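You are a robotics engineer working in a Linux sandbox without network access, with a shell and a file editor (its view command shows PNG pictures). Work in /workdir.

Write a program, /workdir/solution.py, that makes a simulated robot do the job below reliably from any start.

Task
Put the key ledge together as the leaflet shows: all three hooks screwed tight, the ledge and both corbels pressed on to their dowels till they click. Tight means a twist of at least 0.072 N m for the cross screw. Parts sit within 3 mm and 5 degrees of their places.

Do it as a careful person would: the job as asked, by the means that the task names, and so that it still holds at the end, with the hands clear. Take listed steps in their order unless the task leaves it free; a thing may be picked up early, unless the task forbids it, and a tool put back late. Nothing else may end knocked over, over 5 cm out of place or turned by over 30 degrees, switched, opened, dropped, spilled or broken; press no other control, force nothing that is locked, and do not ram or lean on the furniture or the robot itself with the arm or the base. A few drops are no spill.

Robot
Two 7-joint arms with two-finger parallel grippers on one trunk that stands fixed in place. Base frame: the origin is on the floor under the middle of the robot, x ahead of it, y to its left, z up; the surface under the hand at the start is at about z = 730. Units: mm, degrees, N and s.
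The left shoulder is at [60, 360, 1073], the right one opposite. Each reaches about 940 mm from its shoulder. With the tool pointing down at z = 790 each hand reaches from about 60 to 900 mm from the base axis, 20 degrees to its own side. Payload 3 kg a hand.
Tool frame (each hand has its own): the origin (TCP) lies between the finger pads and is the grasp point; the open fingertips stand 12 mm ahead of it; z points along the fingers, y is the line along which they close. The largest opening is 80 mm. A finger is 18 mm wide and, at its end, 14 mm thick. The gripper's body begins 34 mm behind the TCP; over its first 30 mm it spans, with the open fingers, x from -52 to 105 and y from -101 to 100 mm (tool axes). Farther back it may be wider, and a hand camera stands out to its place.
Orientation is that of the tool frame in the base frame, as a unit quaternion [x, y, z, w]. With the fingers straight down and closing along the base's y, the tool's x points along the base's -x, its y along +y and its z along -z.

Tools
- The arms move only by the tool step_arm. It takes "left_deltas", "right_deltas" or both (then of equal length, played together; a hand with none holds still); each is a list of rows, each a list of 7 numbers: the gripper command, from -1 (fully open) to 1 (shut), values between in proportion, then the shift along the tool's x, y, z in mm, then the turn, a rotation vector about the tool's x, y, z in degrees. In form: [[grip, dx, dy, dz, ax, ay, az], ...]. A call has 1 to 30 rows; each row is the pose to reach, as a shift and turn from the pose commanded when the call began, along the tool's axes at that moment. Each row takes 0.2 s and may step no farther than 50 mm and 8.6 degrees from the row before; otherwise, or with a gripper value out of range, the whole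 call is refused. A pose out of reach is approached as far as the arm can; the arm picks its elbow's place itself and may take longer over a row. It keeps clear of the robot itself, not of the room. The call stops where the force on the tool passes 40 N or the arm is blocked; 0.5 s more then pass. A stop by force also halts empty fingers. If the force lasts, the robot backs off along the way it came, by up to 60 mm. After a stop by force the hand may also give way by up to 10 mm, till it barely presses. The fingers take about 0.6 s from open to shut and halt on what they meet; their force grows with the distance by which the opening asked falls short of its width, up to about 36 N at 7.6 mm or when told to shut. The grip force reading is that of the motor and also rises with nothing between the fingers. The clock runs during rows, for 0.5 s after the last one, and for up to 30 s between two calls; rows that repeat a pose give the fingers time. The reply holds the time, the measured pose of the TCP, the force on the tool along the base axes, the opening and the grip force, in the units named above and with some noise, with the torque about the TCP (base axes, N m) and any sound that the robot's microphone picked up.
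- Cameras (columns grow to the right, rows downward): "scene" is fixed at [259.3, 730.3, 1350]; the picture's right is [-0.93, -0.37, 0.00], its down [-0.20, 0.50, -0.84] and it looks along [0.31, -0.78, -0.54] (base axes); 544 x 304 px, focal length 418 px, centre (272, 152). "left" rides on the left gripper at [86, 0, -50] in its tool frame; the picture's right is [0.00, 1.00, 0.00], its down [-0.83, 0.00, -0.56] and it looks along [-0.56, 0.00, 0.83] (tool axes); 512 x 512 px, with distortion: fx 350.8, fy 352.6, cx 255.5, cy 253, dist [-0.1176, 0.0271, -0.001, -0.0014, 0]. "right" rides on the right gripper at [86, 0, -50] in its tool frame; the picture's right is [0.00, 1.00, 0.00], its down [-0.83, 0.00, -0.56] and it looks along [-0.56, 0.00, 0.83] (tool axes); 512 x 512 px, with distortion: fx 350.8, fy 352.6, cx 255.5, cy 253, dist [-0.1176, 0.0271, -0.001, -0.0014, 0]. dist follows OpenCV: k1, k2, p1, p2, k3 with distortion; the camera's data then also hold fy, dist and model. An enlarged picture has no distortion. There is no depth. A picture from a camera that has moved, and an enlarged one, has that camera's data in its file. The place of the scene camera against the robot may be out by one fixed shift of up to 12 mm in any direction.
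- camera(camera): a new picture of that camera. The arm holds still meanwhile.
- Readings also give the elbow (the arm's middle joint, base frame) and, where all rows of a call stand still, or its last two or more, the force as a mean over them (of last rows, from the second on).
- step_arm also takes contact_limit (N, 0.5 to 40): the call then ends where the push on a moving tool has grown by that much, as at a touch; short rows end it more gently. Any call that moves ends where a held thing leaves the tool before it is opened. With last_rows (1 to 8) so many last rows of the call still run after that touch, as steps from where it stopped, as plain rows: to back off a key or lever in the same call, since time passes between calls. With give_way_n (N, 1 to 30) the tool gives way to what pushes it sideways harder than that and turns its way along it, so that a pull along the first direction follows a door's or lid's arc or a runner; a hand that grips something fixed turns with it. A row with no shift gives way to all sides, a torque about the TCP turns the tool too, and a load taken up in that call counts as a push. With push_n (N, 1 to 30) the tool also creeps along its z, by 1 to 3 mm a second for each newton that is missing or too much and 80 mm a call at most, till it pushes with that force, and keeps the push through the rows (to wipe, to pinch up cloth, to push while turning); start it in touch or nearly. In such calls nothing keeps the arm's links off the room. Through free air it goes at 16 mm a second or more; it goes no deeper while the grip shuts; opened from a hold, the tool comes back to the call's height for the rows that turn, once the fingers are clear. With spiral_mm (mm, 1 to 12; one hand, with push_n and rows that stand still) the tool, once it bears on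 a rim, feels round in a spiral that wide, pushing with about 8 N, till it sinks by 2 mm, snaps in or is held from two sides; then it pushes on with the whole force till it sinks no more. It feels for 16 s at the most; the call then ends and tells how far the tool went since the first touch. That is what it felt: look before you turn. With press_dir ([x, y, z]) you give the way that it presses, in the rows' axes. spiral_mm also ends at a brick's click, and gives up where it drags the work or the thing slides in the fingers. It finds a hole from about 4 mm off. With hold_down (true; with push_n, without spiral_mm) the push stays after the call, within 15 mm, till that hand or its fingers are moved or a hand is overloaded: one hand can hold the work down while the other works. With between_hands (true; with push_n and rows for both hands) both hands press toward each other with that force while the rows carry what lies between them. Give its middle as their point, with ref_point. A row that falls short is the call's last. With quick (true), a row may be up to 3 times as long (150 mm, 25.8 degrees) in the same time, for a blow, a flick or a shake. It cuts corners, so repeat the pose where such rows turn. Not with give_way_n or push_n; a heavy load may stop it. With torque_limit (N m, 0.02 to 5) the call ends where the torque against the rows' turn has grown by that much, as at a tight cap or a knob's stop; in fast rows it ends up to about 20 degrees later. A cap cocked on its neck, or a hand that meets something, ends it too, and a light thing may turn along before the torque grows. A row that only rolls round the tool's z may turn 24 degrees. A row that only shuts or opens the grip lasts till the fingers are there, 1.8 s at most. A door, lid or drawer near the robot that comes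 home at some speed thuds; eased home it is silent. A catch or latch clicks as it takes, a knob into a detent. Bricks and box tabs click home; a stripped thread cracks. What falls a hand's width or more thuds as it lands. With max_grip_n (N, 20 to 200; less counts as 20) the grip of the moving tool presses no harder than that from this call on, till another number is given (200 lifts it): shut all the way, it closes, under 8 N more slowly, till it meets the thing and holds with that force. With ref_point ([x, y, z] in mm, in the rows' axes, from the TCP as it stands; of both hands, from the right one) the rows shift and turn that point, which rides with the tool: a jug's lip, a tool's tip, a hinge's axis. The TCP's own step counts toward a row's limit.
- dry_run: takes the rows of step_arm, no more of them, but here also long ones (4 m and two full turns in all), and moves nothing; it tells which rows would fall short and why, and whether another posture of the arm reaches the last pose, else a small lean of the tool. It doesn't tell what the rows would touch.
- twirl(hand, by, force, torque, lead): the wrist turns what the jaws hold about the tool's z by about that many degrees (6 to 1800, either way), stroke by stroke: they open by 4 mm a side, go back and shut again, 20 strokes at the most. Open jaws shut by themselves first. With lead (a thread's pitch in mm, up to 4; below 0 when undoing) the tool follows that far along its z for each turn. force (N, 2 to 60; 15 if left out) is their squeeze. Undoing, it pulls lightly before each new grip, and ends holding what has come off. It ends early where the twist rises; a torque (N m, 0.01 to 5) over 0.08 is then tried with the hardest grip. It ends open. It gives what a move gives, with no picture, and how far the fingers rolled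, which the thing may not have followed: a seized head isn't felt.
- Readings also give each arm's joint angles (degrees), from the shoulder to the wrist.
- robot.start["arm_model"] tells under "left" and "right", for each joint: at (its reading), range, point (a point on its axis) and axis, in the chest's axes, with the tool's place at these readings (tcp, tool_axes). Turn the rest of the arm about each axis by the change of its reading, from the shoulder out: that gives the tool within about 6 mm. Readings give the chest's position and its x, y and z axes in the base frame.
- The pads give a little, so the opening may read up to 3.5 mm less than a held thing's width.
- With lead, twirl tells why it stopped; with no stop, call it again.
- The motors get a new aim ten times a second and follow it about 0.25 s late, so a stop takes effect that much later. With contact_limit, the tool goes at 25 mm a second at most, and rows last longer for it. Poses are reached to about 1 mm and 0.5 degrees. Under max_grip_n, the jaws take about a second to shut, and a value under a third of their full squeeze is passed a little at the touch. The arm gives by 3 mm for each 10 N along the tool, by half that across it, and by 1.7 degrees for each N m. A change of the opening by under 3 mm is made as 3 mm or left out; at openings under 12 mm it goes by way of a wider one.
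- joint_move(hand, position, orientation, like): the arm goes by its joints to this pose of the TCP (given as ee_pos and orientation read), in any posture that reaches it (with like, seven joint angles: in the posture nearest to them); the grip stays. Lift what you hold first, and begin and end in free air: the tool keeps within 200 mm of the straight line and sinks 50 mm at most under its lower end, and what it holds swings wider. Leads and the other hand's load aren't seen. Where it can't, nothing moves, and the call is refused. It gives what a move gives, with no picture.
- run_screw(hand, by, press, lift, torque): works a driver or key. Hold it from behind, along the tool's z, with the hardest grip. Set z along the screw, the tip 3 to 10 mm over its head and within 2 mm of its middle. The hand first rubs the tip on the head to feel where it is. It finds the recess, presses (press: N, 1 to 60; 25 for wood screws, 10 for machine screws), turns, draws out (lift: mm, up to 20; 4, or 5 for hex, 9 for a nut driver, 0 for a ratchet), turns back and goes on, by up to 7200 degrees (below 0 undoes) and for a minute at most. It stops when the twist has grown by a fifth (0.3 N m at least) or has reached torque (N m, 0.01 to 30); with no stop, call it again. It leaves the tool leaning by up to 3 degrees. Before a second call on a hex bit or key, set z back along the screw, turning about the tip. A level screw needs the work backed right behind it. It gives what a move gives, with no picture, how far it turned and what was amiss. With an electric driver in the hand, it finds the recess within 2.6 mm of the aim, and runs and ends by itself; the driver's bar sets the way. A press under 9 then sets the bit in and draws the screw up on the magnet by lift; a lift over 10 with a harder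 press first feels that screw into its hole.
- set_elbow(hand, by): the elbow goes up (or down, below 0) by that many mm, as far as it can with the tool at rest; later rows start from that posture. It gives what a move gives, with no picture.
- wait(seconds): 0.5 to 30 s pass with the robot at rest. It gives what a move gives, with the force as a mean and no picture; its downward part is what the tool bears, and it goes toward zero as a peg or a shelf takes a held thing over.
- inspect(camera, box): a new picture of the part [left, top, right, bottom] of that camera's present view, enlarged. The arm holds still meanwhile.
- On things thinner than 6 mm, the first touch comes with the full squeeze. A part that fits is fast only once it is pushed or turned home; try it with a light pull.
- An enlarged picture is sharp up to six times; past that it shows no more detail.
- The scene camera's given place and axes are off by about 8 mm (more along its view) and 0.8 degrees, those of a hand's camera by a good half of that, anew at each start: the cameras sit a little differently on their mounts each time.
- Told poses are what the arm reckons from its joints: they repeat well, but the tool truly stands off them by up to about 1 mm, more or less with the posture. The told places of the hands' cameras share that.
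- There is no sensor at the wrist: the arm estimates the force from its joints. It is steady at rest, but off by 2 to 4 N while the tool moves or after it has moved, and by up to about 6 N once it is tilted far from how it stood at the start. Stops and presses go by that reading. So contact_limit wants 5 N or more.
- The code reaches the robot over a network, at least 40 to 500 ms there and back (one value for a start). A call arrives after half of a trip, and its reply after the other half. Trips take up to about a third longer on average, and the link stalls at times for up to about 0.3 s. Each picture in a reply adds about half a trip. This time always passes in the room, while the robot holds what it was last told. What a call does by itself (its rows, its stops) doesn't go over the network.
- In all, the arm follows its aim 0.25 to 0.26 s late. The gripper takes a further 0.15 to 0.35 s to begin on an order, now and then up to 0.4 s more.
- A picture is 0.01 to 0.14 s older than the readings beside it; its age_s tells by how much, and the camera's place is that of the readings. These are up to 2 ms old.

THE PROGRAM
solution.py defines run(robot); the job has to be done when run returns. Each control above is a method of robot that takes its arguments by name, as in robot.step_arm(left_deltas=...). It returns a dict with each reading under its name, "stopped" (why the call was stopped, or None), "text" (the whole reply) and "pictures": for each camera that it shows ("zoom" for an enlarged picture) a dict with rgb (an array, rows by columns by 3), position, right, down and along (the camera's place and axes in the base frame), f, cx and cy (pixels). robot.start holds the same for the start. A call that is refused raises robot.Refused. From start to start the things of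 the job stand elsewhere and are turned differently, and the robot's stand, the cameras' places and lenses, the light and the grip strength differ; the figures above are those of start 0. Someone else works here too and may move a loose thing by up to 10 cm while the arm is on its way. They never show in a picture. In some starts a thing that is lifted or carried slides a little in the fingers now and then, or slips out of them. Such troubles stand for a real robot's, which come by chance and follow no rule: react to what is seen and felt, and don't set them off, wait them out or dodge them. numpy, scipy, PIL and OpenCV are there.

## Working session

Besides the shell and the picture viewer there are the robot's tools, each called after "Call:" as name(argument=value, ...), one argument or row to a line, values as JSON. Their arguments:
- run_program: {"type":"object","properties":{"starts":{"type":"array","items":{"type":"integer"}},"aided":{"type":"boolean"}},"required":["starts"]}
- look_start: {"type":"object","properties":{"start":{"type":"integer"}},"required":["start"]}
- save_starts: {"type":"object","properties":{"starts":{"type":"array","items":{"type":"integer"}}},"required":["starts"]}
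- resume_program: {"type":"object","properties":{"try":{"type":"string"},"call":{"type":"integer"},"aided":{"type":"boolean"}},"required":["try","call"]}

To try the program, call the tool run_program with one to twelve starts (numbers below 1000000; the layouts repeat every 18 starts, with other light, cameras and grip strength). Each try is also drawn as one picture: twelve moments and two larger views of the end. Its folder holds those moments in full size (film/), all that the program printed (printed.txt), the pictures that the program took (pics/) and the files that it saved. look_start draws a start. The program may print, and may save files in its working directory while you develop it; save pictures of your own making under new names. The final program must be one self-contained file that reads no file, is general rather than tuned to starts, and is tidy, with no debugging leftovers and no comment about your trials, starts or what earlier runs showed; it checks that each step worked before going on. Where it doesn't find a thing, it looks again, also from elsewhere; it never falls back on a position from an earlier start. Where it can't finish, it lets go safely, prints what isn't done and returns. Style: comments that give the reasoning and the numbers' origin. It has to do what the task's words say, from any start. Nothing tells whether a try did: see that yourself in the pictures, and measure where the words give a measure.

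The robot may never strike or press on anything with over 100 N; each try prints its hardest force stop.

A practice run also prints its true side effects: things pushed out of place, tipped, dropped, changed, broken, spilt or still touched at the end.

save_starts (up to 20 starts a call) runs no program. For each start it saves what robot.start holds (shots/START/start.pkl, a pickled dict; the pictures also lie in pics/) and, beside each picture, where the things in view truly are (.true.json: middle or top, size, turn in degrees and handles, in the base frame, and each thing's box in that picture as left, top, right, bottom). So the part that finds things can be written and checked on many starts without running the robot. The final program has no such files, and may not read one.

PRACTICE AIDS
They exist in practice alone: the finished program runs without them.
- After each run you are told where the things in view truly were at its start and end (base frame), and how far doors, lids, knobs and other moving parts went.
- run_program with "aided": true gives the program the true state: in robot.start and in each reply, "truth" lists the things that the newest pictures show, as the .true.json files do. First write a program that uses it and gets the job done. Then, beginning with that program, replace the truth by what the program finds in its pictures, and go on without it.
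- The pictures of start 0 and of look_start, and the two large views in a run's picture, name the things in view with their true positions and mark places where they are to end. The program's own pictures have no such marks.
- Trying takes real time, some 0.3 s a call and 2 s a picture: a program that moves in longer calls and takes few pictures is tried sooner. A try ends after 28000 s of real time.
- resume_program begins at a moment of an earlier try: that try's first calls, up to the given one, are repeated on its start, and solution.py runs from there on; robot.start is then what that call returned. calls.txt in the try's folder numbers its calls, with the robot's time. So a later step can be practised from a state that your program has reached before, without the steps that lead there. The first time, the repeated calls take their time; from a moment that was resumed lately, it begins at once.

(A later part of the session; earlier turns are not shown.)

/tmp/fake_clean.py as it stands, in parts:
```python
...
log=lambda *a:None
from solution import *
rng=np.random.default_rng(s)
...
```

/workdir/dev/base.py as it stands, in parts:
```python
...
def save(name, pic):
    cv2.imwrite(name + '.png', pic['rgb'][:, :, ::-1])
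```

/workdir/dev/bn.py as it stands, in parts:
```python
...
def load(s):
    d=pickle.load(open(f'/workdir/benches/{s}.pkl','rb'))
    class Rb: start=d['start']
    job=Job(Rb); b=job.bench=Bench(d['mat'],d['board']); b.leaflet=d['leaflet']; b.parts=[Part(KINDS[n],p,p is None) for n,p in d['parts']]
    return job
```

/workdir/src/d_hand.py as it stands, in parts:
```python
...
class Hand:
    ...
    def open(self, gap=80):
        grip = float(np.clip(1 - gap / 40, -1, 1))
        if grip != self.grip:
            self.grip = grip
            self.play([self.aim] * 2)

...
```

```bash
cd /workdir; sed -e 's/^from solution import \*/from solution import *\nlog=lambda *a:None/' dev/fake.py > /tmp/fake_clean.py; export OMP_NUM_THREADS=1; (timeout 200 python3 /tmp/fake_clean.py 0 2>&1 | tail -4 | cut -c1-300) & (timeout 200 python3 /tmp/fake_clean.py 1 250 2>&1 | tail -22 | cut -c1-300); wait; cp solution.py /tmp/solution_B.py; rm -rf /tmp/src_B; cp -r src /tmp/src_B
```

```text
grep: log.txt: No such file or directory
0 s: find the kit and put it together
117 s: set 3 hook(s) into the pockets
158 s: set 2 hook(s) into the pockets
205 s: set 1 hook(s) into the pockets
248 s: put 3 screw(s) in
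296 s: put 2 screw(s) in
334 s: put 1 screw(s) in
380 s: tighten 3 screw(s)
572 s: tighten 2 screw(s)
714 s: tighten 1 screw(s)
856 s: put the screwdriver back
901 s: press 2 corbel(s) on
946 s: press 1 corbel(s) on
984 s: press the ledge on
The key ledge is put together.
1 FAKE END [('l', [51.0, -0.0, 19.0]), ('s', [-5.0, -290.0, 13.0]), ('h', [-24.0, 95.0, 16.0]), ('h', [-24.0, 0.0, 16.0]), ('h', [-24.0, -95.0, 16.0]), ('s', [-12.0, 0.0, 2.0]), ('s', [-11.0, 95.0, 2.0]), ('s', [-11.0, -95.0, 2.0]), ('c', [13.0, -173.0, 19.0]), ('c', [13.0, 171.0, 19.0])]
951 s: press 1 corbel(s) on
1022 s: press the ledge on
The key ledge is put together.
0 FAKE END [('l', [50.0, 1.0, 19.0]), ('s', [-4.0, -291.0, 14.0]), ('h', [-24.0, 0.0, 16.0]), ('h', [-24.0, 95.0, 16.0]), ('h', [-24.0, -95.0, 16.0]), ('s', [-11.0, 95.0, 2.0]), ('s', [-11.0, -0.0, 2.0]), ('s', [-11.0, -95.0, 2.0]), ('c', [12.0, -173.0, 19.0]), ('c', [14.0, 171.0, 19.0])]
```

Call:
run_program(
  starts=[100,101,102,103,104,105,106,107,108,109,110,111],
  aided=false,
)

```text
start 100: the program ran to its end; ended at 1671 s after 565 calls; force stops 0; side effects: none; picture: runs/031_start100/film.png
truly, at the start (base frame, mm): key hook middle [500.0, 45.0, 758.0], turned -30.0 degrees; key hook middle [525.0, -8.0, 758.0], turned -93.0 degrees; key hook middle [502.0, 118.0, 758.0], turned 70.0 degrees; cross screw middle [482.0, -5.0, 741.0], turned 18.0 degrees; ledge middle [765.0, -133.0, 772.0], turned -90.0 degrees; cross screw middle [473.0, -152.0, 733.0], turned -64.0 degrees; corbel middle [552.0, 187.0, 765.0], turned 36.0 degrees; corbel middle [776.0, 131.0, 765.0], turned -36.0 degrees; cross screw middle [478.0, -37.0, 741.0], turned -50.0 degrees; back board middle [645.0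, -133.0, 753.0], turned -90.0 degrees; blue work board middle [640.0, -133.0, 741.0], turned -90.0 degrees; cross screwdriver middle [640.0, -423.0, 753.0], turned 0.0 degrees
truly, at the end (base frame, mm): key hook middle [615.0, -132.0, 774.0], turned -90.0 degrees; key hook middle [614.0, -227.0, 774.0], turned -90.0 degrees; key hook middle [616.0, -37.0, 774.0], turned -90.0 degrees; cross screw middle [629.0, -37.0, 751.0], turned 40.0 degrees; ledge middle [691.0, -133.0, 791.0], turned -90.0 degrees; cross screw middle [628.0, -227.0, 751.0], turned -40.0 degrees; corbel middle [653.0, 40.0, 784.0], turned -90.0 degrees; corbel middle [651.0, -304.0, 784.0], turned -90.0 degrees; cross screw middle [628.0, -132.0, 751.0], turned 123.0 degrees; cross screwdriver middle [640.0, -423.0, 753.0], turned 0.0 degrees; back board middle [639.0, -132.0, 753.0], turned -90.0 degrees; blue work board middle [640.0, -133.0, 741.0], turned -90.0 degrees
0 s: find the kit and put it together
147 s: set 3 hook(s) into the pockets
204 s: set 2 hook(s) into the pockets
251 s: set 1 hook(s) into the pockets
312 s: put 3 screw(s) in
358 s: put 2 screw(s) in
409 s: put 1 screw(s) in
510 s: tighten 3 screw(s)
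803 s: tighten 2 screw(s)
1020 s: tighten 1 screw(s)
1304 s: put the screwdriver back
1404 s: press 2 corbel(s) on
1449 s: press 1 corbel(s) on
1555 s: press the ledge on
Trouble: the right hand has lost its load.
1613 s: press the ledge on
The key ledge is put together.

start 101: the program ran to its end; ended at 1651 s after 545 calls; force stops 0; side effects: none; picture: runs/031_start101/film.png
truly, at the start (base frame, mm): key hook middle [553.0, 161.0, 758.0], turned 107.0 degrees; key hook middle [551.0, -262.0, 758.0], turned -168.0 degrees; key hook middle [528.0, -187.0, 758.0], turned 92.0 degrees; cross screw middle [543.0, -69.0, 749.0], turned -17.0 degrees; ledge middle [815.0, -83.0, 772.0], turned -90.0 degrees; cross screw middle [537.0, -131.0, 749.0], turned -75.0 degrees; corbel middle [706.0, 273.0, 762.0], turned -43.0 degrees; corbel middle [637.0, 248.0, 765.0], turned -165.0 degrees; cross screw middle [562.0, 70.0, 749.0], turned 61.0 degrees; cross screwdriver middle [690.0, -373.0, 753.0], turned 0.0 degrees; back board middle [695.0, -83.0, 753.0], turned -90.0 degrees; blue work board middle [690.0, -83.0, 741.0], turned -90.0 degrees
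truly, at the end (base frame, mm): key hook middle [668.0, 11.0, 774.0], turned -90.0 degrees; key hook middle [668.0, -178.0, 774.0], turned -90.0 degrees; key hook middle [668.0, -84.0, 774.0], turned -90.0 degrees; cross screw middle [681.0, -84.0, 751.0], turned 83.0 degrees; ledge middle [744.0, -84.0, 791.0], turned -90.0 degrees; cross screw middle [681.0, -179.0, 751.0], turned -97.0 degrees; corbel middle [705.0, 88.0, 784.0], turned -90.0 degrees; corbel middle [705.0, -256.0, 784.0], turned -90.0 degrees; cross screw middle [681.0, 11.0, 751.0], turned 10.0 degrees; cross screwdriver middle [690.0, -372.0, 753.0], turned 0.0 degrees
0 s: find the kit and put it together
148 s: set 3 hook(s) into the pockets
212 s: set 2 hook(s) into the pockets
271 s: set 1 hook(s) into the pockets
341 s: put 3 screw(s) in
399 s: put 2 screw(s) in
455 s: put 1 screw(s) in
506 s: tighten 3 screw(s)
841 s: tighten 2 screw(s)
1063 s: tighten 1 screw(s)
1291 s: put the screwdriver back
1393 s: press 2 corbel(s) on
1453 s: press 1 corbel(s) on
1560 s: press the ledge on
1613 s: press a ledge home
The key ledge is put together.

start 102: the program ran to its end; ended at 2516 s after 758 calls; force stops 0; side effects: none; picture: runs/031_start102/film.png
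truly, at the start (base frame, mm): key hook middle [497.0, 18.0, 758.0], turned 86.0 degrees; key hook middle [513.0, 106.0, 758.0], turned -165.0 degrees; key hook middle [770.0, 162.0, 758.0], turned 5.0 degrees; cross screw middle [481.0, -22.0, 741.0], turned 128.0 degrees; ledge middle [765.0, -133.0, 772.0], turned -90.0 degrees; cross screw middle [525.0, -73.0, 749.0], turned -73.0 degrees; corbel middle [671.0, 191.0, 765.0], turned -62.0 degrees; corbel middle [582.0, 174.0, 765.0], turned -32.0 degrees; cross screw middle [524.0, -104.0, 749.0], turned 137.0 degrees; back board middle [645.0, -133.0, 753.0], turned -90.0 degrees; blue work board middle [640.0, -133.0, 741.0], turned -90.0 degrees; cross screwdriver middle [640.0, -423.0, 753.0], turned 0.0 degrees
truly, at the end (base frame, mm): key hook middle [613.0, -225.0, 774.0], turned -92.0 degrees; key hook middle [616.0, -130.0, 774.0], turned -92.0 degrees; key hook middle [619.0, -35.0, 774.0], turned -93.0 degrees; cross screw middle [631.0, -35.0, 751.0], turned -166.0 degrees; ledge middle [691.0, -132.0, 791.0], turned -92.0 degrees; cross screw middle [628.0, -130.0, 751.0], turned 1.0 degrees; corbel middle [657.0, 41.0, 784.0], turned -91.0 degrees; corbel middle [647.0, -303.0, 784.0], turned -92.0 degrees; cross screw middle [626.0, -225.0, 751.0], turned -170.0 degrees; cross screwdriver middle [641.0, -422.0, 746.0], turned -1.0 degrees; back board middle [639.0, -131.0, 753.0], turned -92.0 degrees; blue work board middle [640.0, -133.0, 741.0], turned -90.0 degrees
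0 s: find the kit and put it together
128 s: set 3 hook(s) into the pockets
182 s: set 2 hook(s) into the pockets
232 s: set 1 hook(s) into the pockets
288 s: put 3 screw(s) in
347 s: put 2 screw(s) in
399 s: put 1 screw(s) in
444 s: tighten 3 screw(s)
Trouble: the right hand has lost its load.
496 s: tighten 3 screw(s)
Trouble: the left hand has lost its load.
535 s: tighten 3 screw(s)
Trouble: the screw doesn't get tight.
1257 s: tighten 3 screw(s)
1316 s: tighten 2 screw(s)
1540 s: tighten 1 screw(s)
2191 s: put the screwdriver back
Trouble: the left hand has lost its load.
2243 s: put the screwdriver back
Trouble: the right hand has lost its load.
2286 s: put the screwdriver back
2326 s: press 2 corbel(s) on
2367 s: press 1 corbel(s) on
Trouble: the right hand has lost its load.
2412 s: press 1 corbel(s) on
2465 s: press the ledge on
The key ledge is put together.

start 103: the program ran to its end; ended at 1618 s after 637 calls; force stops 0; side effects: none; picture: runs/031_start103/film.png
truly, at the start (base frame, mm): key hook middle [516.0, 216.0, 758.0], turned -99.0 degrees; key hook middle [525.0, 92.0, 758.0], turned -93.0 degrees; key hook middle [525.0, 32.0, 758.0], turned -88.0 degrees; ledge middle [765.0, -33.0, 772.0], turned -90.0 degrees; cross screw middle [503.0, -197.0, 749.0], turned 25.0 degrees; corbel middle [707.0, 342.0, 740.0], turned -15.0 degrees; corbel middle [606.0, 306.0, 765.0], turned 169.0 degrees; cross screwdriver middle [640.0, -323.0, 753.0], turned 0.0 degrees; back board middle [645.0, -33.0, 753.0], turned -90.0 degrees; blue work board middle [640.0, -33.0, 741.0], turned -90.0 degrees; leaflet middle [923.0, -51.0, 863.0], turned -93.0 degrees
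truly, at the end (base frame, mm): key hook middle [619.0, 64.0, 774.0], turned -90.0 degrees; key hook middle [619.0, -31.0, 774.0], turned -90.0 degrees; key hook middle [619.0, -126.0, 774.0], turned -90.0 degrees; cross screw middle [632.0, 64.0, 751.0], turned 82.0 degrees; ledge middle [695.0, -31.0, 791.0], turned -90.0 degrees; cross screw middle [632.0, -126.0, 751.0], turned 90.0 degrees; corbel middle [656.0, -203.0, 784.0], turned -90.0 degrees; corbel middle [656.0, 141.0, 784.0], turned -90.0 degrees; cross screw middle [632.0, -31.0, 751.0], turned -173.0 degrees; cross screwdriver middle [640.0, -321.0, 753.0], turned -1.0 degrees
0 s: find the kit and put it together
119 s: set 3 hook(s) into the pockets
166 s: set 2 hook(s) into the pockets
207 s: set 1 hook(s) into the pockets
Trouble: the hook isn't down in its pocket.
266 s: set 1 hook(s) into the pockets
314 s: put 3 screw(s) in
411 s: put 2 screw(s) in
459 s: put 1 screw(s) in
504 s: tighten 3 screw(s)
821 s: tighten 2 screw(s)
1037 s: tighten 1 screw(s)
1296 s: put the screwdriver back
Trouble: the right hand has lost its load.
1346 s: put the screwdriver back
1373 s: press 2 corbel(s) on
Trouble: the left hand has lost its load.
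1461 s: press 2 corbel(s) on
1511 s: press 1 corbel(s) on
1558 s: press the ledge on
The key ledge is put together.

start 104: the program ran to its end; ended at 2110 s after 773 calls; force stops 0; side effects: none; picture: runs/031_start104/film.png
truly, at the start (base frame, mm): key hook middle [531.0, 44.0, 758.0], turned -79.0 degrees; key hook middle [603.0, 316.0, 758.0], turned -50.0 degrees; key hook middle [491.0, 193.0, 738.0], turned -15.0 degrees; cross screw middle [601.0, 42.0, 749.0], turned -73.0 degrees; ledge middle [815.0, 17.0, 772.0], turned -90.0 degrees; cross screw middle [560.0, 185.0, 749.0], turned 75.0 degrees; corbel middle [700.0, 346.0, 765.0], turned 113.0 degrees; corbel middle [778.0, 351.0, 765.0], turned -48.0 degrees; cross screw middle [525.0, -173.0, 741.0], turned -100.0 degrees; cross screwdriver middle [690.0, -273.0, 753.0], turned 0.0 degrees; back board middle [695.0, 17.0, 753.0], turned -90.0 degrees; blue work board middle [690.0, 17.0, 741.0], turned -90.0 degrees; leaflet middle [974.0, 34.0, 863.0], turned -90.0 degrees
truly, at the end (base frame, mm): key hook middle [666.0, -76.0, 774.0], turned -90.0 degrees; key hook middle [665.0, 114.0, 774.0], turned -90.0 degrees; key hook middle [667.0, 19.0, 774.0], turned -90.0 degrees; cross screw middle [679.0, 19.0, 751.0], turned 159.0 degrees; ledge middle [742.0, 19.0, 791.0], turned -90.0 degrees; corbel middle [703.0, 191.0, 784.0], turned -90.0 degrees; corbel middle [704.0, -153.0, 784.0], turned -90.0 degrees; cross screw middle [679.0, -76.0, 751.0], turned -78.0 degrees; cross screwdriver middle [689.0, -275.0, 753.0], turned 1.0 degrees
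0 s: find the kit and put it together
123 s: set 3 hook(s) into the pockets
174 s: set 2 hook(s) into the pockets
269 s: set 1 hook(s) into the pockets
324 s: put 3 screw(s) in
370 s: put 2 screw(s) in
418 s: put 1 screw(s) in
465 s: tighten 3 screw(s)
Trouble: the left hand has lost its load.
958 s: tighten 3 screw(s)
Trouble: the right hand has lost its load.
1078 s: tighten 3 screw(s)
1275 s: tighten 2 screw(s)
1552 s: tighten 1 screw(s)
1878 s: put the screwdriver back
1923 s: press 2 corbel(s) on
Trouble: the left hand has lost its load.
1964 s: press 2 corbel(s) on
2012 s: press 1 corbel(s) on
2061 s: press the ledge on
The key ledge is put together.

start 105: the program ran to its end; ended at 1625 s after 518 calls; force stops 0; side effects: none; picture: runs/031_start105/film.png
truly, at the start (base frame, mm): key hook middle [793.0, 365.0, 757.0], turned -145.0 degrees; key hook middle [519.0, -118.0, 755.0], turned 119.0 degrees; key hook middle [530.0, 22.0, 758.0], turned 104.0 degrees; cross screw middle [568.0, 103.0, 749.0], turned -49.0 degrees; ledge middle [815.0, 17.0, 772.0], turned -90.0 degrees; cross screw middle [600.0, 48.0, 749.0], turned -111.0 degrees; corbel middle [524.0, 275.0, 763.0], turned 127.0 degrees; corbel middle [624.0, 342.0, 765.0], turned 77.0 degrees; cross screw middle [553.0, 165.0, 749.0], turned 43.0 degrees; back board middle [695.0, 17.0, 753.0], turned -90.0 degrees; blue work board middle [690.0, 17.0, 741.0], turned -90.0 degrees; cross screwdriver middle [690.0, -273.0, 753.0], turned 0.0 degrees
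truly, at the end (base frame, mm): key hook middle [667.0, 115.0, 774.0], turned -90.0 degrees; key hook middle [667.0, -75.0, 774.0], turned -90.0 degrees; key hook middle [667.0, 19.0, 774.0], turned -91.0 degrees; cross screw middle [679.0, 19.0, 751.0], turned -143.0 degrees; ledge middle [742.0, 19.0, 791.0], turned -90.0 degrees; cross screw middle [679.0, -76.0, 751.0], turned -164.0 degrees; corbel middle [703.0, -153.0, 784.0], turned -90.0 degrees; corbel middle [704.0, 191.0, 784.0], turned -90.0 degrees; cross screwdriver middle [691.0, -270.0, 753.0], turned -1.0 degrees
0 s: find the kit and put it together
150 s: set 3 hook(s) into the pockets
216 s: set 2 hook(s) into the pockets
271 s: set 1 hook(s) into the pockets
328 s: put 3 screw(s) in
387 s: put 2 screw(s) in
434 s: put 1 screw(s) in
494 s: tighten 3 screw(s)
756 s: tighten 2 screw(s)
1118 s: tighten 1 screw(s)
1393 s: put the screwdriver back
1446 s: press 2 corbel(s) on
1504 s: press 1 corbel(s) on
1564 s: press the ledge on
The key ledge is put together.

start 106: the program ran to its end; ended at 2191 s after 775 calls; force stops 0; side effects: none; picture: runs/031_start106/film.png
truly, at the start (base frame, mm): key hook middle [474.0, -120.0, 756.0], turned 143.0 degrees; key hook middle [748.0, 289.0, 750.0], turned -73.0 degrees; key hook middle [490.0, -284.0, 758.0], turned 124.0 degrees; cross screw middle [480.0, -180.0, 741.0], turned -178.0 degrees; ledge middle [765.0, -83.0, 772.0], turned -90.0 degrees; cross screw middle [500.0, -245.0, 749.0], turned -170.0 degrees; corbel middle [701.0, 222.0, 765.0], turned -74.0 degrees; corbel middle [527.0, 236.0, 765.0], turned -47.0 degrees; cross screw middle [524.0, -57.0, 749.0], turned -138.0 degrees; cross screwdriver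 middle [640.0, -373.0, 753.0], turned 0.0 degrees; back board middle [645.0, -83.0, 753.0], turned -90.0 degrees; blue work board middle [640.0, -83.0, 741.0], turned -90.0 degrees
truly, at the end (base frame, mm): key hook middle [619.0, -84.0, 774.0], turned -90.0 degrees; key hook middle [618.0, 11.0, 774.0], turned -91.0 degrees; key hook middle [619.0, -178.0, 774.0], turned -90.0 degrees; cross screw middle [631.0, -84.0, 751.0], turned 10.0 degrees; ledge middle [694.0, -83.0, 791.0], turned -90.0 degrees; cross screw middle [632.0, -179.0, 751.0], turned -36.0 degrees; corbel middle [656.0, -256.0, 784.0], turned -90.0 degrees; corbel middle [654.0, 88.0, 784.0], turned -90.0 degrees; cross screw middle [631.0, 11.0, 751.0], turned 40.0 degrees; cross screwdriver middle [642.0, -371.0, 753.0], turned 0.0 degrees
0 s: find the kit and put it together
139 s: set 3 hook(s) into the pockets
199 s: set 2 hook(s) into the pockets
269 s: set 1 hook(s) into the pockets
327 s: put 3 screw(s) in
392 s: put 2 screw(s) in
454 s: put 1 screw(s) in
Trouble: the right hand has lost its load.
507 s: put 1 screw(s) in
558 s: tighten 3 screw(s)
Trouble: the left hand has lost its load.
632 s: tighten 3 screw(s)
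1007 s: tighten 2 screw(s)
1234 s: tighten 1 screw(s)
Trouble: the left hand has lost its load.
1561 s: tighten 1 screw(s)
1737 s: put the screwdriver back
1785 s: press 2 corbel(s) on
1846 s: press 1 corbel(s) on
Trouble: the right hand has lost its load.
1917 s: press 1 corbel(s) on
Trouble: the left hand has lost its load.
1976 s: press 1 corbel(s) on
2123 s: press the ledge on
The key ledge is put together.

start 107: the program ran to its end; ended at 1464 s after 544 calls; force stops 0; side effects: none; picture: runs/031_start107/film.png
truly, at the start (base frame, mm): key hook middle [494.0, 123.0, 738.0], turned 176.0 degrees; key hook middle [594.0, 69.0, 758.0], turned 87.0 degrees; key hook middle [820.0, 275.0, 758.0], turned -23.0 degrees; cross screw middle [536.0, -165.0, 749.0], turned -1.0 degrees; ledge middle [815.0, 17.0, 772.0], turned -90.0 degrees; cross screw middle [538.0, -64.0, 749.0], turned -11.0 degrees; corbel middle [686.0, 328.0, 765.0], turned -89.0 degrees; corbel middle [539.0, 283.0, 765.0], turned 142.0 degrees; cross screw middle [612.0, -1.0, 749.0], turned -43.0 degrees; cross screwdriver middle [690.0, -273.0, 753.0], turned 0.0 degrees; back board middle [695.0, 17.0, 753.0], turned -90.0 degrees; blue work board middle [690.0, 17.0, 741.0], turned -90.0 degrees; leaflet middle [988.0, -17.0, 863.0], turned -90.0 degrees
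truly, at the end (base frame, mm): key hook middle [668.0, 20.0, 774.0], turned -90.0 degrees; key hook middle [667.0, -75.0, 774.0], turned -90.0 degrees; key hook middle [668.0, 115.0, 774.0], turned -90.0 degrees; cross screw middle [680.0, -75.0, 751.0], turned -54.0 degrees; ledge middle [743.0, 19.0, 791.0], turned -90.0 degrees; cross screw middle [680.0, 20.0, 751.0], turned 161.0 degrees; corbel middle [705.0, 192.0, 784.0], turned -90.0 degrees; corbel middle [703.0, -152.0, 784.0], turned -90.0 degrees; cross screwdriver middle [692.0, -270.0, 753.0], turned -1.0 degrees
0 s: find the kit and put it together
128 s: set 3 hook(s) into the pockets
179 s: set 2 hook(s) into the pockets
278 s: set 1 hook(s) into the pockets
330 s: put 3 screw(s) in
380 s: put 2 screw(s) in
434 s: put 1 screw(s) in
487 s: tighten 3 screw(s)
736 s: tighten 2 screw(s)
1002 s: tighten 1 screw(s)
1267 s: put the screwdriver back
1314 s: press 2 corbel(s) on
1366 s: press 1 corbel(s) on
1409 s: press the ledge on
The key ledge is put together.

start 108: the program ran to its end; ended at 1489 s after 531 calls; force stops 0; side effects: none; picture: runs/031_start108/film.png
truly, at the start (base frame, mm): key hook middle [478.0, 96.0, 757.0], turned -98.0 degrees; key hook middle [504.0, 221.0, 758.0], turned 64.0 degrees; key hook middle [499.0, 48.0, 758.0], turned 105.0 degrees; cross screw middle [594.0, 254.0, 749.0], turned -179.0 degrees; ledge middle [765.0, -33.0, 772.0], turned -90.0 degrees; cross screw middle [554.0, -62.0, 749.0], turned 174.0 degrees; corbel middle [701.0, 232.0, 765.0], turned -90.0 degrees; corbel middle [743.0, 294.0, 765.0], turned -64.0 degrees; cross screw middle [494.0, -161.0, 749.0], turned -174.0 degrees; back board middle [645.0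, -33.0, 753.0], turned -90.0 degrees; blue work board middle [640.0, -33.0, 741.0], turned -90.0 degrees; cross screwdriver middle [640.0, -323.0, 753.0], turned 0.0 degrees
truly, at the end (base frame, mm): key hook middle [616.0, -31.0, 774.0], turned -91.0 degrees; key hook middle [618.0, 64.0, 774.0], turned -90.0 degrees; key hook middle [616.0, -126.0, 774.0], turned -91.0 degrees; cross screw middle [631.0, 64.0, 751.0], turned 69.0 degrees; ledge middle [693.0, -32.0, 791.0], turned -91.0 degrees; cross screw middle [630.0, -31.0, 751.0], turned 178.0 degrees; corbel middle [652.0, -203.0, 784.0], turned -91.0 degrees; corbel middle [656.0, 141.0, 784.0], turned -91.0 degrees; cross screw middle [629.0, -126.0, 751.0], turned -153.0 degrees; cross screwdriver middle [642.0, -321.0, 753.0], turned -1.0 degrees
0 s: find the kit and put it together
126 s: set 3 hook(s) into the pockets
174 s: set 2 hook(s) into the pockets
227 s: set 1 hook(s) into the pockets
279 s: put 3 screw(s) in
329 s: put 2 screw(s) in
374 s: put 1 screw(s) in
411 s: tighten 3 screw(s)
675 s: tighten 2 screw(s)
1095 s: tighten 1 screw(s)
1291 s: put the screwdriver back
1337 s: press 2 corbel(s) on
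1387 s: press 1 corbel(s) on
1427 s: press the ledge on
The key ledge is put together.

start 109: the program ran to its end; ended at 1777 s after 586 calls; force stops 0; side effects: none; picture: runs/031_start109/film.png
truly, at the start (base frame, mm): key hook middle [610.0, 380.0, 758.0], turned -38.0 degrees; key hook middle [549.0, 229.0, 758.0], turned -75.0 degrees; key hook middle [533.0, 9.0, 758.0], turned 111.0 degrees; cross screw middle [598.0, 85.0, 749.0], turned -13.0 degrees; ledge middle [815.0, 67.0, 772.0], turned -90.0 degrees; cross screw middle [527.0, 299.0, 741.0], turned -136.0 degrees; corbel middle [780.0, 390.0, 765.0], turned -23.0 degrees; corbel middle [681.0, 393.0, 765.0], turned 36.0 degrees; cross screw middle [549.0, -101.0, 749.0], turned -8.0 degrees; cross screwdriver middle [690.0, -223.0, 753.0], turned 0.0 degrees; back board middle [695.0, 67.0, 753.0], turned -90.0 degrees; blue work board middle [690.0, 67.0, 741.0], turned -90.0 degrees
truly, at the end (base frame, mm): key hook middle [667.0, 163.0, 774.0], turned -90.0 degrees; key hook middle [667.0, 68.0, 774.0], turned -90.0 degrees; key hook middle [667.0, -27.0, 774.0], turned -90.0 degrees; cross screw middle [680.0, 68.0, 751.0], turned 37.0 degrees; ledge middle [743.0, 68.0, 791.0], turned -90.0 degrees; corbel middle [704.0, -104.0, 784.0], turned -90.0 degrees; cross screw middle [680.0, -27.0, 751.0], turned 106.0 degrees; cross screwdriver middle [673.0, -217.0, 753.0], turned -9.0 degrees
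0 s: find the kit and put it together
137 s: set 3 hook(s) into the pockets
198 s: set 2 hook(s) into the pockets
262 s: set 1 hook(s) into the pockets
321 s: put 3 screw(s) in
374 s: put 2 screw(s) in
432 s: put 1 screw(s) in
488 s: tighten 3 screw(s)
1014 s: tighten 2 screw(s)
1221 s: tighten 1 screw(s)
1511 s: put the screwdriver back
Trouble: the right hand has lost its load.
1570 s: put the screwdriver back
1570 s: press 2 corbel(s) on
1627 s: press 1 corbel(s) on
Trouble: the left hand has lost its load.
1667 s: press 1 corbel(s) on
1712 s: press the ledge on
The key ledge is put together.

start 110: the program ran to its end; ended at 1618 s after 584 calls; force stops 0; side effects: none; picture: runs/031_start110/film.png
truly, at the start (base frame, mm): key hook middle [549.0, 317.0, 758.0], turned 172.0 degrees; key hook middle [692.0, 362.0, 758.0], turned -158.0 degrees; key hook middle [475.0, 63.0, 756.0], turned -41.0 degrees; cross screw middle [495.0, 207.0, 749.0], turned 96.0 degrees; ledge middle [765.0, 17.0, 772.0], turned -90.0 degrees; corbel middle [701.0, 282.0, 765.0], turned -90.0 degrees; corbel middle [617.0, 368.0, 763.0], turned -139.0 degrees; cross screwdriver middle [640.0, -273.0, 753.0], turned 0.0 degrees; back board middle [645.0, 17.0, 753.0], turned -90.0 degrees; blue work board middle [640.0, 17.0, 741.0], turned -90.0 degrees
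truly, at the end (base frame, mm): key hook middle [617.0, 19.0, 774.0], turned -90.0 degrees; key hook middle [618.0, 114.0, 774.0], turned -90.0 degrees; key hook middle [616.0, -76.0, 774.0], turned -90.0 degrees; ledge middle [693.0, 18.0, 791.0], turned -90.0 degrees; cross screw middle [630.0, 18.0, 751.0], turned -69.0 degrees; corbel middle [653.0, -154.0, 784.0], turned -90.0 degrees; corbel middle [655.0, 190.0, 784.0], turned -90.0 degrees; cross screw middle [630.0, -77.0, 751.0], turned 78.0 degrees; cross screwdriver middle [641.0, -271.0, 753.0], turned -1.0 degrees
0 s: find the kit and put it together
158 s: set 3 hook(s) into the pockets
218 s: set 2 hook(s) into the pockets
283 s: set 1 hook(s) into the pockets
328 s: put 3 screw(s) in
384 s: put 2 screw(s) in
436 s: put 1 screw(s) in
481 s: tighten 3 screw(s)
Trouble: the right hand has lost its load.
525 s: tighten 3 screw(s)
770 s: tighten 2 screw(s)
1053 s: tighten 1 screw(s)
1346 s: put the screwdriver back
Trouble: the right hand has lost its load.
1397 s: put the screwdriver back
Trouble: the right hand has lost its load.
1436 s: put the screwdriver back
1467 s: press 2 corbel(s) on
1523 s: press 1 corbel(s) on
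1565 s: press the ledge on
The key ledge is put together.

start 111: the program ran to its end; ended at 1648 s after 579 calls; force stops 0; side effects: none; picture: runs/031_start111/film.png
truly, at the start (base frame, mm): key hook middle [575.0, 252.0, 758.0], turned -86.0 degrees; key hook middle [518.0, 55.0, 755.0], turned 80.0 degrees; key hook middle [529.0, 196.0, 758.0], turned -82.0 degrees; cross screw middle [555.0, 121.0, 749.0], turned -105.0 degrees; ledge middle [815.0, 67.0, 772.0], turned -90.0 degrees; cross screw middle [601.0, 91.0, 749.0], turned 81.0 degrees; corbel middle [651.0, 394.0, 765.0], turned -76.0 degrees; corbel middle [570.0, 372.0, 765.0], turned 18.0 degrees; cross screw middle [526.0, 109.0, 741.0], turned 18.0 degrees; back board middle [695.0, 67.0, 753.0], turned -90.0 degrees
truly, at the end (base frame, mm): key hook middle [667.0, 165.0, 774.0], turned -90.0 degrees; key hook middle [668.0, -25.0, 774.0], turned -90.0 degrees; key hook middle [667.0, 70.0, 774.0], turned -90.0 degrees; ledge middle [743.0, 70.0, 791.0], turned -90.0 degrees; cross screw middle [680.0, -25.0, 751.0], turned 33.0 degrees; corbel middle [704.0, 242.0, 784.0], turned -90.0 degrees; corbel middle [704.0, -102.0, 784.0], turned -90.0 degrees; cross screw middle [680.0, 70.0, 751.0], turned 103.0 degrees; cross screwdriver middle [692.0, -221.0, 753.0], turned -1.0 degrees
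0 s: find the kit and put it together
119 s: set 3 hook(s) into the pockets
178 s: set 2 hook(s) into the pockets
233 s: set 1 hook(s) into the pockets
291 s: put 3 screw(s) in
338 s: put 2 screw(s) in
389 s: put 1 screw(s) in
443 s: tighten 3 screw(s)
765 s: tighten 2 screw(s)
1085 s: tighten 1 screw(s)
1440 s: put the screwdriver back
1486 s: press 2 corbel(s) on
1543 s: press 1 corbel(s) on
1589 s: press the ledge on
The key ledge is put together.
```

View /workdir/runs/031_start102/film.png

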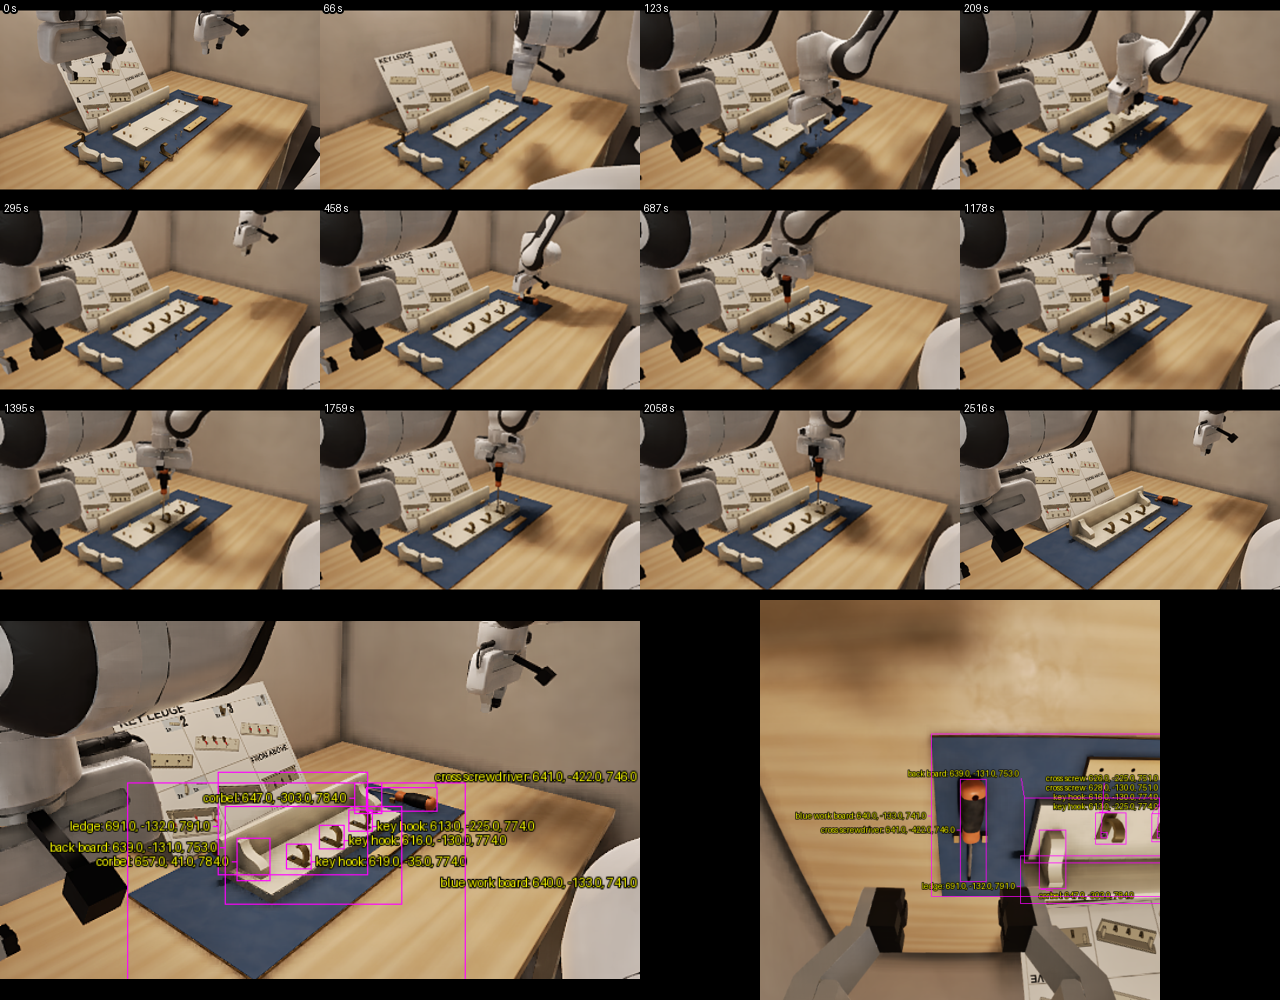

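```bash
cd /workdir; ls runs/031_start102 runs/031_start102/film; python3 -c "
from PIL import Image
import glob
for f in sorted(glob.glob('runs/031_start102/film/*')+['runs/031_start102/film.png']): print(f, Image.open(f).size if f.endswith(('png','jpg')) else '')"; cat shots/0/pics/000_scene.true.json | head -c 2500; ls shots/0 shots/0/pics
```

```text
runs/031_start102:
calls.txt
film
film.png
pics
printed.txt
solution.py

runs/031_start102/film:
00_0s.png
01_66s.png
02_123s.png
03_209s.png
04_295s.png
05_458s.png
06_687s.png
07_1178s.png
08_1395s.png
09_1759s.png
10_2058s.png
11_2516s.png
runs/031_start102/film.png (1280, 1000)
runs/031_start102/film/00_0s.png (640, 400)
runs/031_start102/film/01_66s.png (640, 400)
runs/031_start102/film/02_123s.png (640, 400)
runs/031_start102/film/03_209s.png (640, 400)
runs/031_start102/film/04_295s.png (640, 400)
runs/031_start102/film/05_458s.png (640, 400)
runs/031_start102/film/06_687s.png (640, 400)
runs/031_start102/film/07_1178s.png (640, 400)
runs/031_start102/film/08_1395s.png (640, 400)
runs/031_start102/film/09_1759s.png (640, 400)
runs/031_start102/film/10_2058s.png (640, 400)
runs/031_start102/film/11_2516s.png (640, 400)
{"time_s": 0.0, "things": [{"name": "key hook", "centre": [478.0, 96.0, 757.0], "size": [18.0, 48.0, 40.0], "yaw": -98.0, "tilt": 20, "foot_top_z": [730.0, 784.0], "box": [264, 198, 290, 219]}, {"name": "key hook", "centre": [504.0, 221.0, 758.0], "size": [18.0, 48.0, 40.0], "yaw": 64.0, "tilt": 0, "foot_top_z": [738.0, 778.0], "box": [231, 229, 254, 259]}, {"name": "key hook", "centre": [499.0, 48.0, 758.0], "size": [18.0, 48.0, 40.0], "yaw": 105.0, "tilt": 0, "foot_top_z": [738.0, 778.0], "box": [265, 180, 288, 199]}, {"name": "cross screw", "centre": [594.0, 254.0, 749.0], "size": [9.0, 9.0, 22.0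], "yaw": -179.0, "tilt": 0, "foot_top_z": [738.0, 760.0], "box": [190, 240, 194, 250]}, {"name": "ledge", "centre": [765.0, -33.0, 772.0], "size": [420.0, 16.0, 68.0], "yaw": -90.0, "tilt": 0, "foot_top_z": [738.0, 806.0], "box": [135, 107, 230, 205]}, {"name": "cross screw", "centre": [554.0, -62.0, 749.0], "size": [9.0, 9.0, 22.0], "yaw": 174.0, "tilt": 0, "foot_top_z": [738.0, 760.0]}, {"name": "corbel", "centre": [701.0, 232.0, 765.0], "size": [20.0, 60.0, 54.0], "yaw": -90.0, "tilt": 0, "foot_top_z": [738.0, 792.0], "box": [133, 201, 168, 235]}, {"name": "corbel", "centre": [743.0, 293.0, 765.0], "size": [20.0, 60.0, 54.0], "yaw": -65.0, "tilt": 0, "foot_top_z": [738.0, 792.0], "box": [93, 220, 133, 248]}, {"name": "cross screw", "centre": [494.0, -161.0, 749.0], "size": [9.0, 9.0, 22.0], "yaw": -174.0, "tilt": 0, "foot_top_z": [738.0, 760.0]}, {"name": "cross screwdriver", "centre": [640.0, -323.0, 753.0], "size": [204.0, 34.0, 31.0], "yaw": 0.0, "tilt": 0, "foot_top_z": [738.0, 769.0], "handles": [[584.0, -323.0, 753.0]], "box": [246, 104, 309, 118]}, {"name": "back board", "centre": [645.0, -33.0, 753.0], "size": [400.0, 120.0, 31.0], "yaw": -90.0, "tilt": 0, "foot_top_z": [738.0, 769.0], "box": [168, 117, 283, 221]}, {"name": "blue work board", "centre": [640.0, -33.0, 741.0], "size": [680.0, 310.0, 22.0], "yaw": -90.0, "tilt": 0, "foot_top_z": [730.0, 752.0], "box": [91, 99, 330, 289]}, {"name": "leaflet", "centre": [927.0, -114.0, 863.0], "size": [420.0, 193.0, 265.0], "yaw": -92.0, "tilt": 0, "foot_top_z": [730.0, 995.0], "box": [57, 16, 212, 179]}]}shots/0:
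pics
start.pkl

shots/0/pics:
000_left.json
000_left.png
000_left.true.json
000_right.json
000_right.png
000_right.true.json
000_scene.json
000_scene.png
000_scene.true.json
```

```bash
cd /workdir; python3 - <<'E'
from PIL import Image, ImageDraw
import glob
ims=[]
for s in range(100,112):
    f=sorted(glob.glob(f'runs/031_start{s}/film/11_*'))[0]
    im=Image.open(f).crop((100,90,520,370)); ImageDraw.Draw(im).text((4,4),str(s),fill='yellow'); ims.append(im)
M=Image.new('RGB',(420*3,280*4))
for i,im in enumerate(ims): M.paste(im,(420*(i%3),280*(i//3)))
M.save('/tmp/ends.png')
E
for s in $(seq 100 111); do echo -n "$s: $(grep -c run_screw runs/031_start$s/calls.txt) stints; "; done; echo; ls runs/031_start109/pics | tail -30 | tr '\n' ' '; cat runs/031_start109/pics/$(ls runs/031_start109/pics | grep left.json | tail -1); cat dev/x5.py; echo ------; cat dev/x4.py
```

```text
100: 10 stints; 101: 9 stints; 102: 21 stints; 103: 9 stints; 104: 13 stints; 105: 10 stints; 106: 10 stints; 107: 9 stints; 108: 10 stints; 109: 11 stints; 110: 9 stints; 111: 12 stints; 
556_zoom.json 556_zoom.png 573_zoom.json 573_zoom.png 585_left.json 585_left.png 587_left.json 587_left.png 589_left.json 589_left.png 592_zoom.json 592_zoom.png 599_left.json 599_left.png 600_zoom.json 600_zoom.png 603_left.json 603_left.png 604_zoom.json 604_zoom.png 614_zoom.json 614_zoom.png 621_left.json 621_left.png 622_zoom.json 622_zoom.png 624_left.json 624_left.png 625_zoom.json 625_zoom.png {"position": [756.8, 160.9, 866.1], "right": [1.0, -0.0048, 0.0043], "down": [-0.0065, -0.7161, 0.6981], "along": [-0.0003, -0.6981, -0.7161], "f": 350.8, "cx": 255.5, "cy": 253.0, "fy": 352.6, "dist": [-0.1176, 0.0271, -0.001, -0.0014, 0], "model": "radial", "age_s": 0.018}LIMIT,CPU_LIMIT=800,500
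def main(robot):
    REC[0]=robot; job=Job(robot); job.survey(); L=job.bench.parts[0]; true('ledge')
    if START in (1,9):
        def rows(start,up,over,landed,tipped):
            now=lambda: frame((job.left.aim+job.right.aim)[:3,3]/2,job.right.aim[:3,:3])
            o=dict(between_hands=True,push_n=SQUEEZE)
            job.play_both(start,[start]*5+[shifted(start,8*Z)]+line(shifted(start,8*Z),up,25,8),**o)
            job.left.call('wait',seconds=1.0); DEBUG('waited',job.left.read('force'),job.right.read('force'),job.left.pose[:3,3],job.right.pose[:3,3]); job.left.picture(); true('ledge')
            job.play_both(now(),line(now(),over,25,5)+line(over,shifted(landed,8*Z),25,8),**o); job.left.picture(); true('ledge')
            job.play_both(now(),line(now(),shifted(landed,-2*Z),2.5,8)+line(shifted(landed,-2*Z),shifted(tipped,-2*Z),3,8),**o); job.left.picture(); true('ledge')
        job.squeeze_rows=rows
    for roll in (90,-90) if START in (0,1) else (-90,90):
        try:
            job.turn_ledge(L,(roll,)); DEBUG('LAID',roll_of(L.pose),L.lost); true('ledge')
            job.stand_up(L); DEBUG('STOOD',roll_of(L.pose),L.lost); true('ledge')
        except Trouble as t:
            DEBUG('TROUBLE',t); job.focus=L; job.recover(1)
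    job.press_on(LEDGES,0); true('ledge'); job.clear_away()
run=recorded(main)
------
LIMIT,CPU_LIMIT=1250,600
PLAN={0:[(LEDGES,112,0),(LEDGES,66,0),(LEDGES,95,0)],1:[(LEDGES,100,0),(LEDGES,75,0)],2:[(LEDGES,85,0),(LEDGES,52,0)],
      3:[(LEDGES,60,0),(LEDGES,105,0)],5:[(LEDGES,72,0),(LEDGES,90,0)],9:[(LEDGES,90,0),(LEDGES,57,0)],
      6:[(SCREWS,-72,60),(SCREWS,-85,-70),(SCREWS,-30,45),(DRIVERS,-40,0)],8:[(HOOKS,-75,40),(SCREWS,-70,-60),(SCREWS,-95,-100),(SCREWS,-165,30)],
      10:[(SCREWS,-68,100),(SCREWS,-10,-50),(SCREWS,-100,-50),(DRIVERS,-90,-100)],11:[(HOOKS,-30,50),(HOOKS,-100,-60),(SCREWS,-66,0),(SCREWS,-150,-90)],
      14:[(SCREWS,-75,0),(SCREWS,-75,120),(SCREWS,-140,-40),(DRIVERS,0,-150)],15:[(CORBELS,-70,100),(CORBELS,-20,-100),(HOOKS,-62,-30),(SCREWS,-80,-120)]}
def main(robot):
    REC[0]=robot; job=Job(robot); drops=list(PLAN[START]); kinds={d[0] for d in drops}; skew=[[90,45,60,30,75,0][START%6]]
    job.survey()
    for h in job.hands:
        if START%2==(h is job.left):
            job.make_way(h); job.travel(h,frame((600,h.side*100,950),upright(80))); DEBUG('before unwind',h.read('joint angles')); h.unwind(h.ease); DEBUG('after',h.read('joint angles'),h.pose[:3,3])
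    plain_travel=job.travel
    def travel(hand,goal):
        part=hand.load; d=next((d for d in drops if part and d[0] is part.kind and hand.leg.last and job.leg is not None),None)
        if d is None: return plain_travel(hand,goal)
        drops.remove(d); b=job.bench; now=apply(hand.aim@hand.hold,part.shape.middle); want=apply(b.mat,(d[1],d[2],0))
        at=shifted(hand.aim,(want-now)*(1,1,0)); 
        if part.kind is LEDGES:
            hgt=job.level_for(hand,[goal]); at[2,3]=hgt; hand.move(shifted(hand.aim,Z*(hgt-hand.aim[2,3])),step=30)
            hand.move(shifted(at,4*X)); hand.grip=0.2; hand.play([shifted(at,-k*X) for k in (0,0,6,12)])
        else:
            at[2,3]=job.level_for(hand,[at]); plain_travel(hand,at); hand.grip=-0.3; hand.play([shifted(at,k*X) for k in (0,0,5,10)])
        hand.grip=1.0; hand.move(shifted(hand.aim,40*Z)); hand.readings[hand.name+'_finger_gap']=0; DEBUG('LAB dropped',part.kind.name,d[1:])
        force[0]=part.kind is SCREWS and len([x for x in drops if x[0] is SCREWS])==0
        raise Slip('lab')
    job.travel=travel; force=[False]; plain_reach=job.reachable
    def reachable(part,*offers):
        if force[0] and len(offers)==2 and abs(part.pose[2,2])<0.5:
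            force[0]=False; DEBUG('LAB forced rough',skew[0])
            offers=[(l for l in offers[1] if abs(np.degrees(np.arcsin(abs(l.grasp[2,1])))-skew[0])<9)]+[offers[0]]
        return plain_reach(part,*offers)
    job.reachable=reachable; plain_todo=job.to_do
    def to_do():
        keep=['corbel','ledge'] if LEDGES in kinds else ['hook(s)','screw(s) in']+['corbel']*(CORBELS in kinds)+['back']
        steps=[s for s in plain_todo() if any(w in s[0] for w in keep)]
        if not steps and any(d[0] is DRIVERS for d in drops): return [('driver',lambda turn: job.take_driver())]
        return steps
    job.to_do=to_do; job.work(); job.clear_away(); print([w for w,_ in to_do()])
run=recorded(main)
```

View /tmp/ends.png

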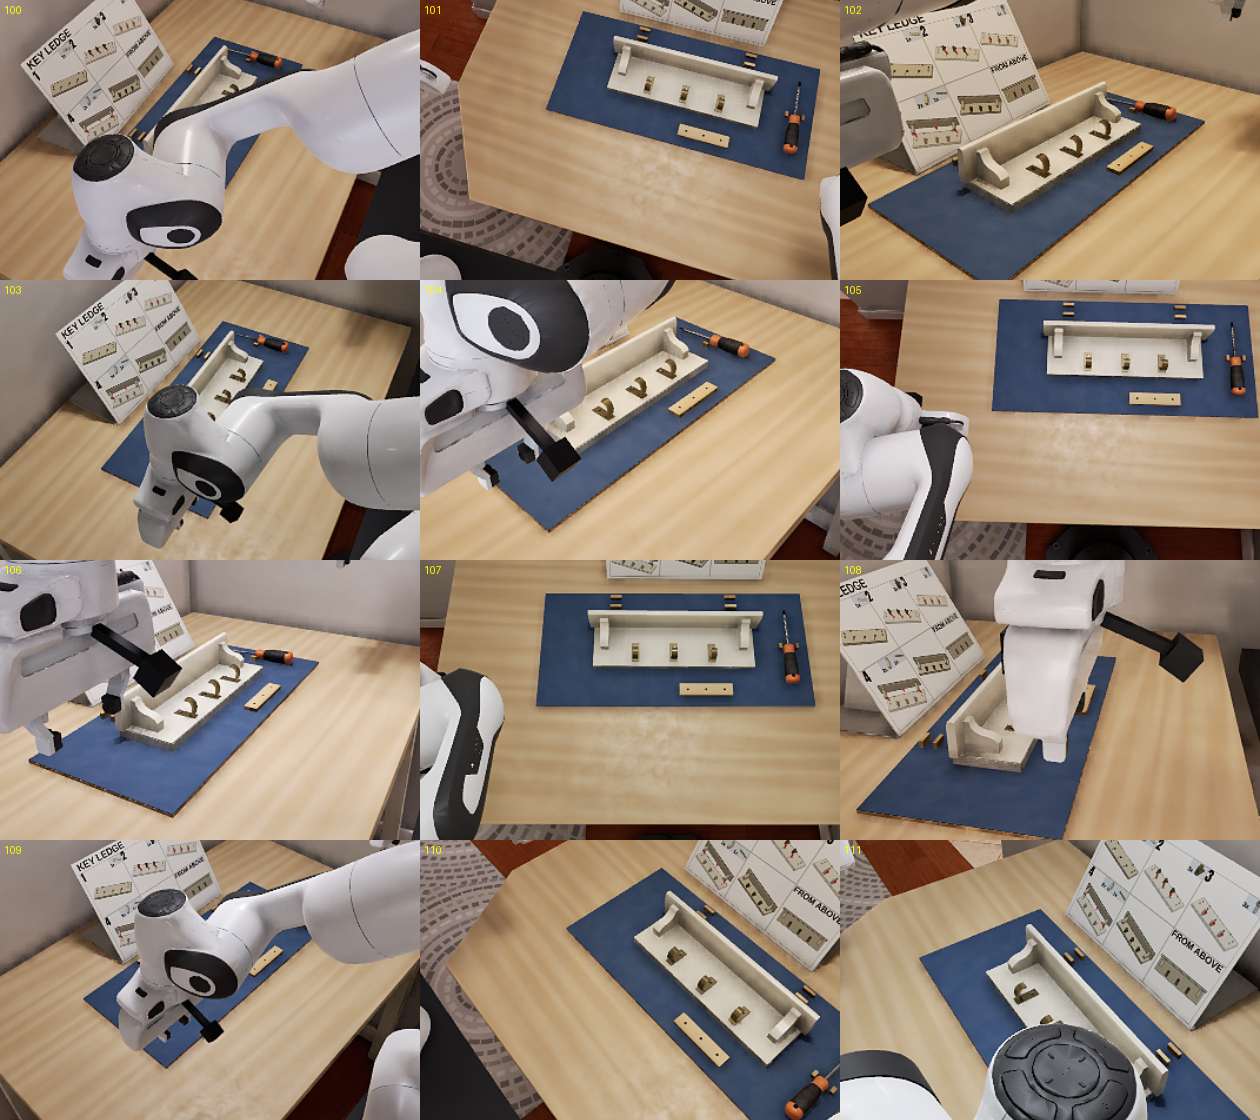

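```bash
cd /workdir; cat > /tmp/chk.py <<'E'
import json,glob,sys,numpy as np,cv2
def crops(run,s,P,n=2,half=30):
    out=[]
    for j in sorted(glob.glob(f'runs/{run}_start{s}/pics/*.json'),key=lambda f:int(f.split('/')[-1].split('_')[0]))[::-1][:14]:
        if 'scene' in j: continue
        c=json.load(open(j)); R=np.array([c['right'],c['down'],c['along']]); q=R@(np.array(P)-c['position'])
        if q[2]<20: continue
        x,y=q[:2]/q[2]; r2=x*x+y*y; d=c.get('dist',[0]*5); k=1+d[0]*r2+d[1]*r2*r2
        u,v=c['f']*x*k+c['cx'],c.get('fy',c['f'])*y*k+c['cy']; h=half*c['f']/q[2]
        if r2<1.2 and 15<u<497 and 15<v<497:
            im=cv2.imread(j[:-5]+'.png'); k=105/h
            im=cv2.warpAffine(im,np.array([[k,0,105-k*u],[0,k,105-k*v]]),(210,210),flags=cv2.INTER_CUBIC)
            cv2.putText(im,f"{s} #{j.split('/')[-1][:3]}",(3,14),0,.5,(0,255,255),1); out.append((h,im))
    out=[im for h,im in sorted(out,key=lambda o:-o[0])[:n]]
    return out+[np.zeros((210,210,3),np.uint8)]*(n-len(out))
if __name__=='__main__':
    L=[(104,(678,114,760)),(105,(680,115,760)),(107,(681,115,760)),(109,(680,163,760)),(110,(631,114,760)),(111,(680,165,760))]
    rows=[np.vstack(crops('031',s,P,3)) for s,P in L]
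    cv2.imwrite('/tmp/chk.png',np.vstack([np.hstack(rows),np.hstack(crops('031',109,(704,240,780),6,55))]))
E
python3 /tmp/chk.py
```

```text
(no output)
```

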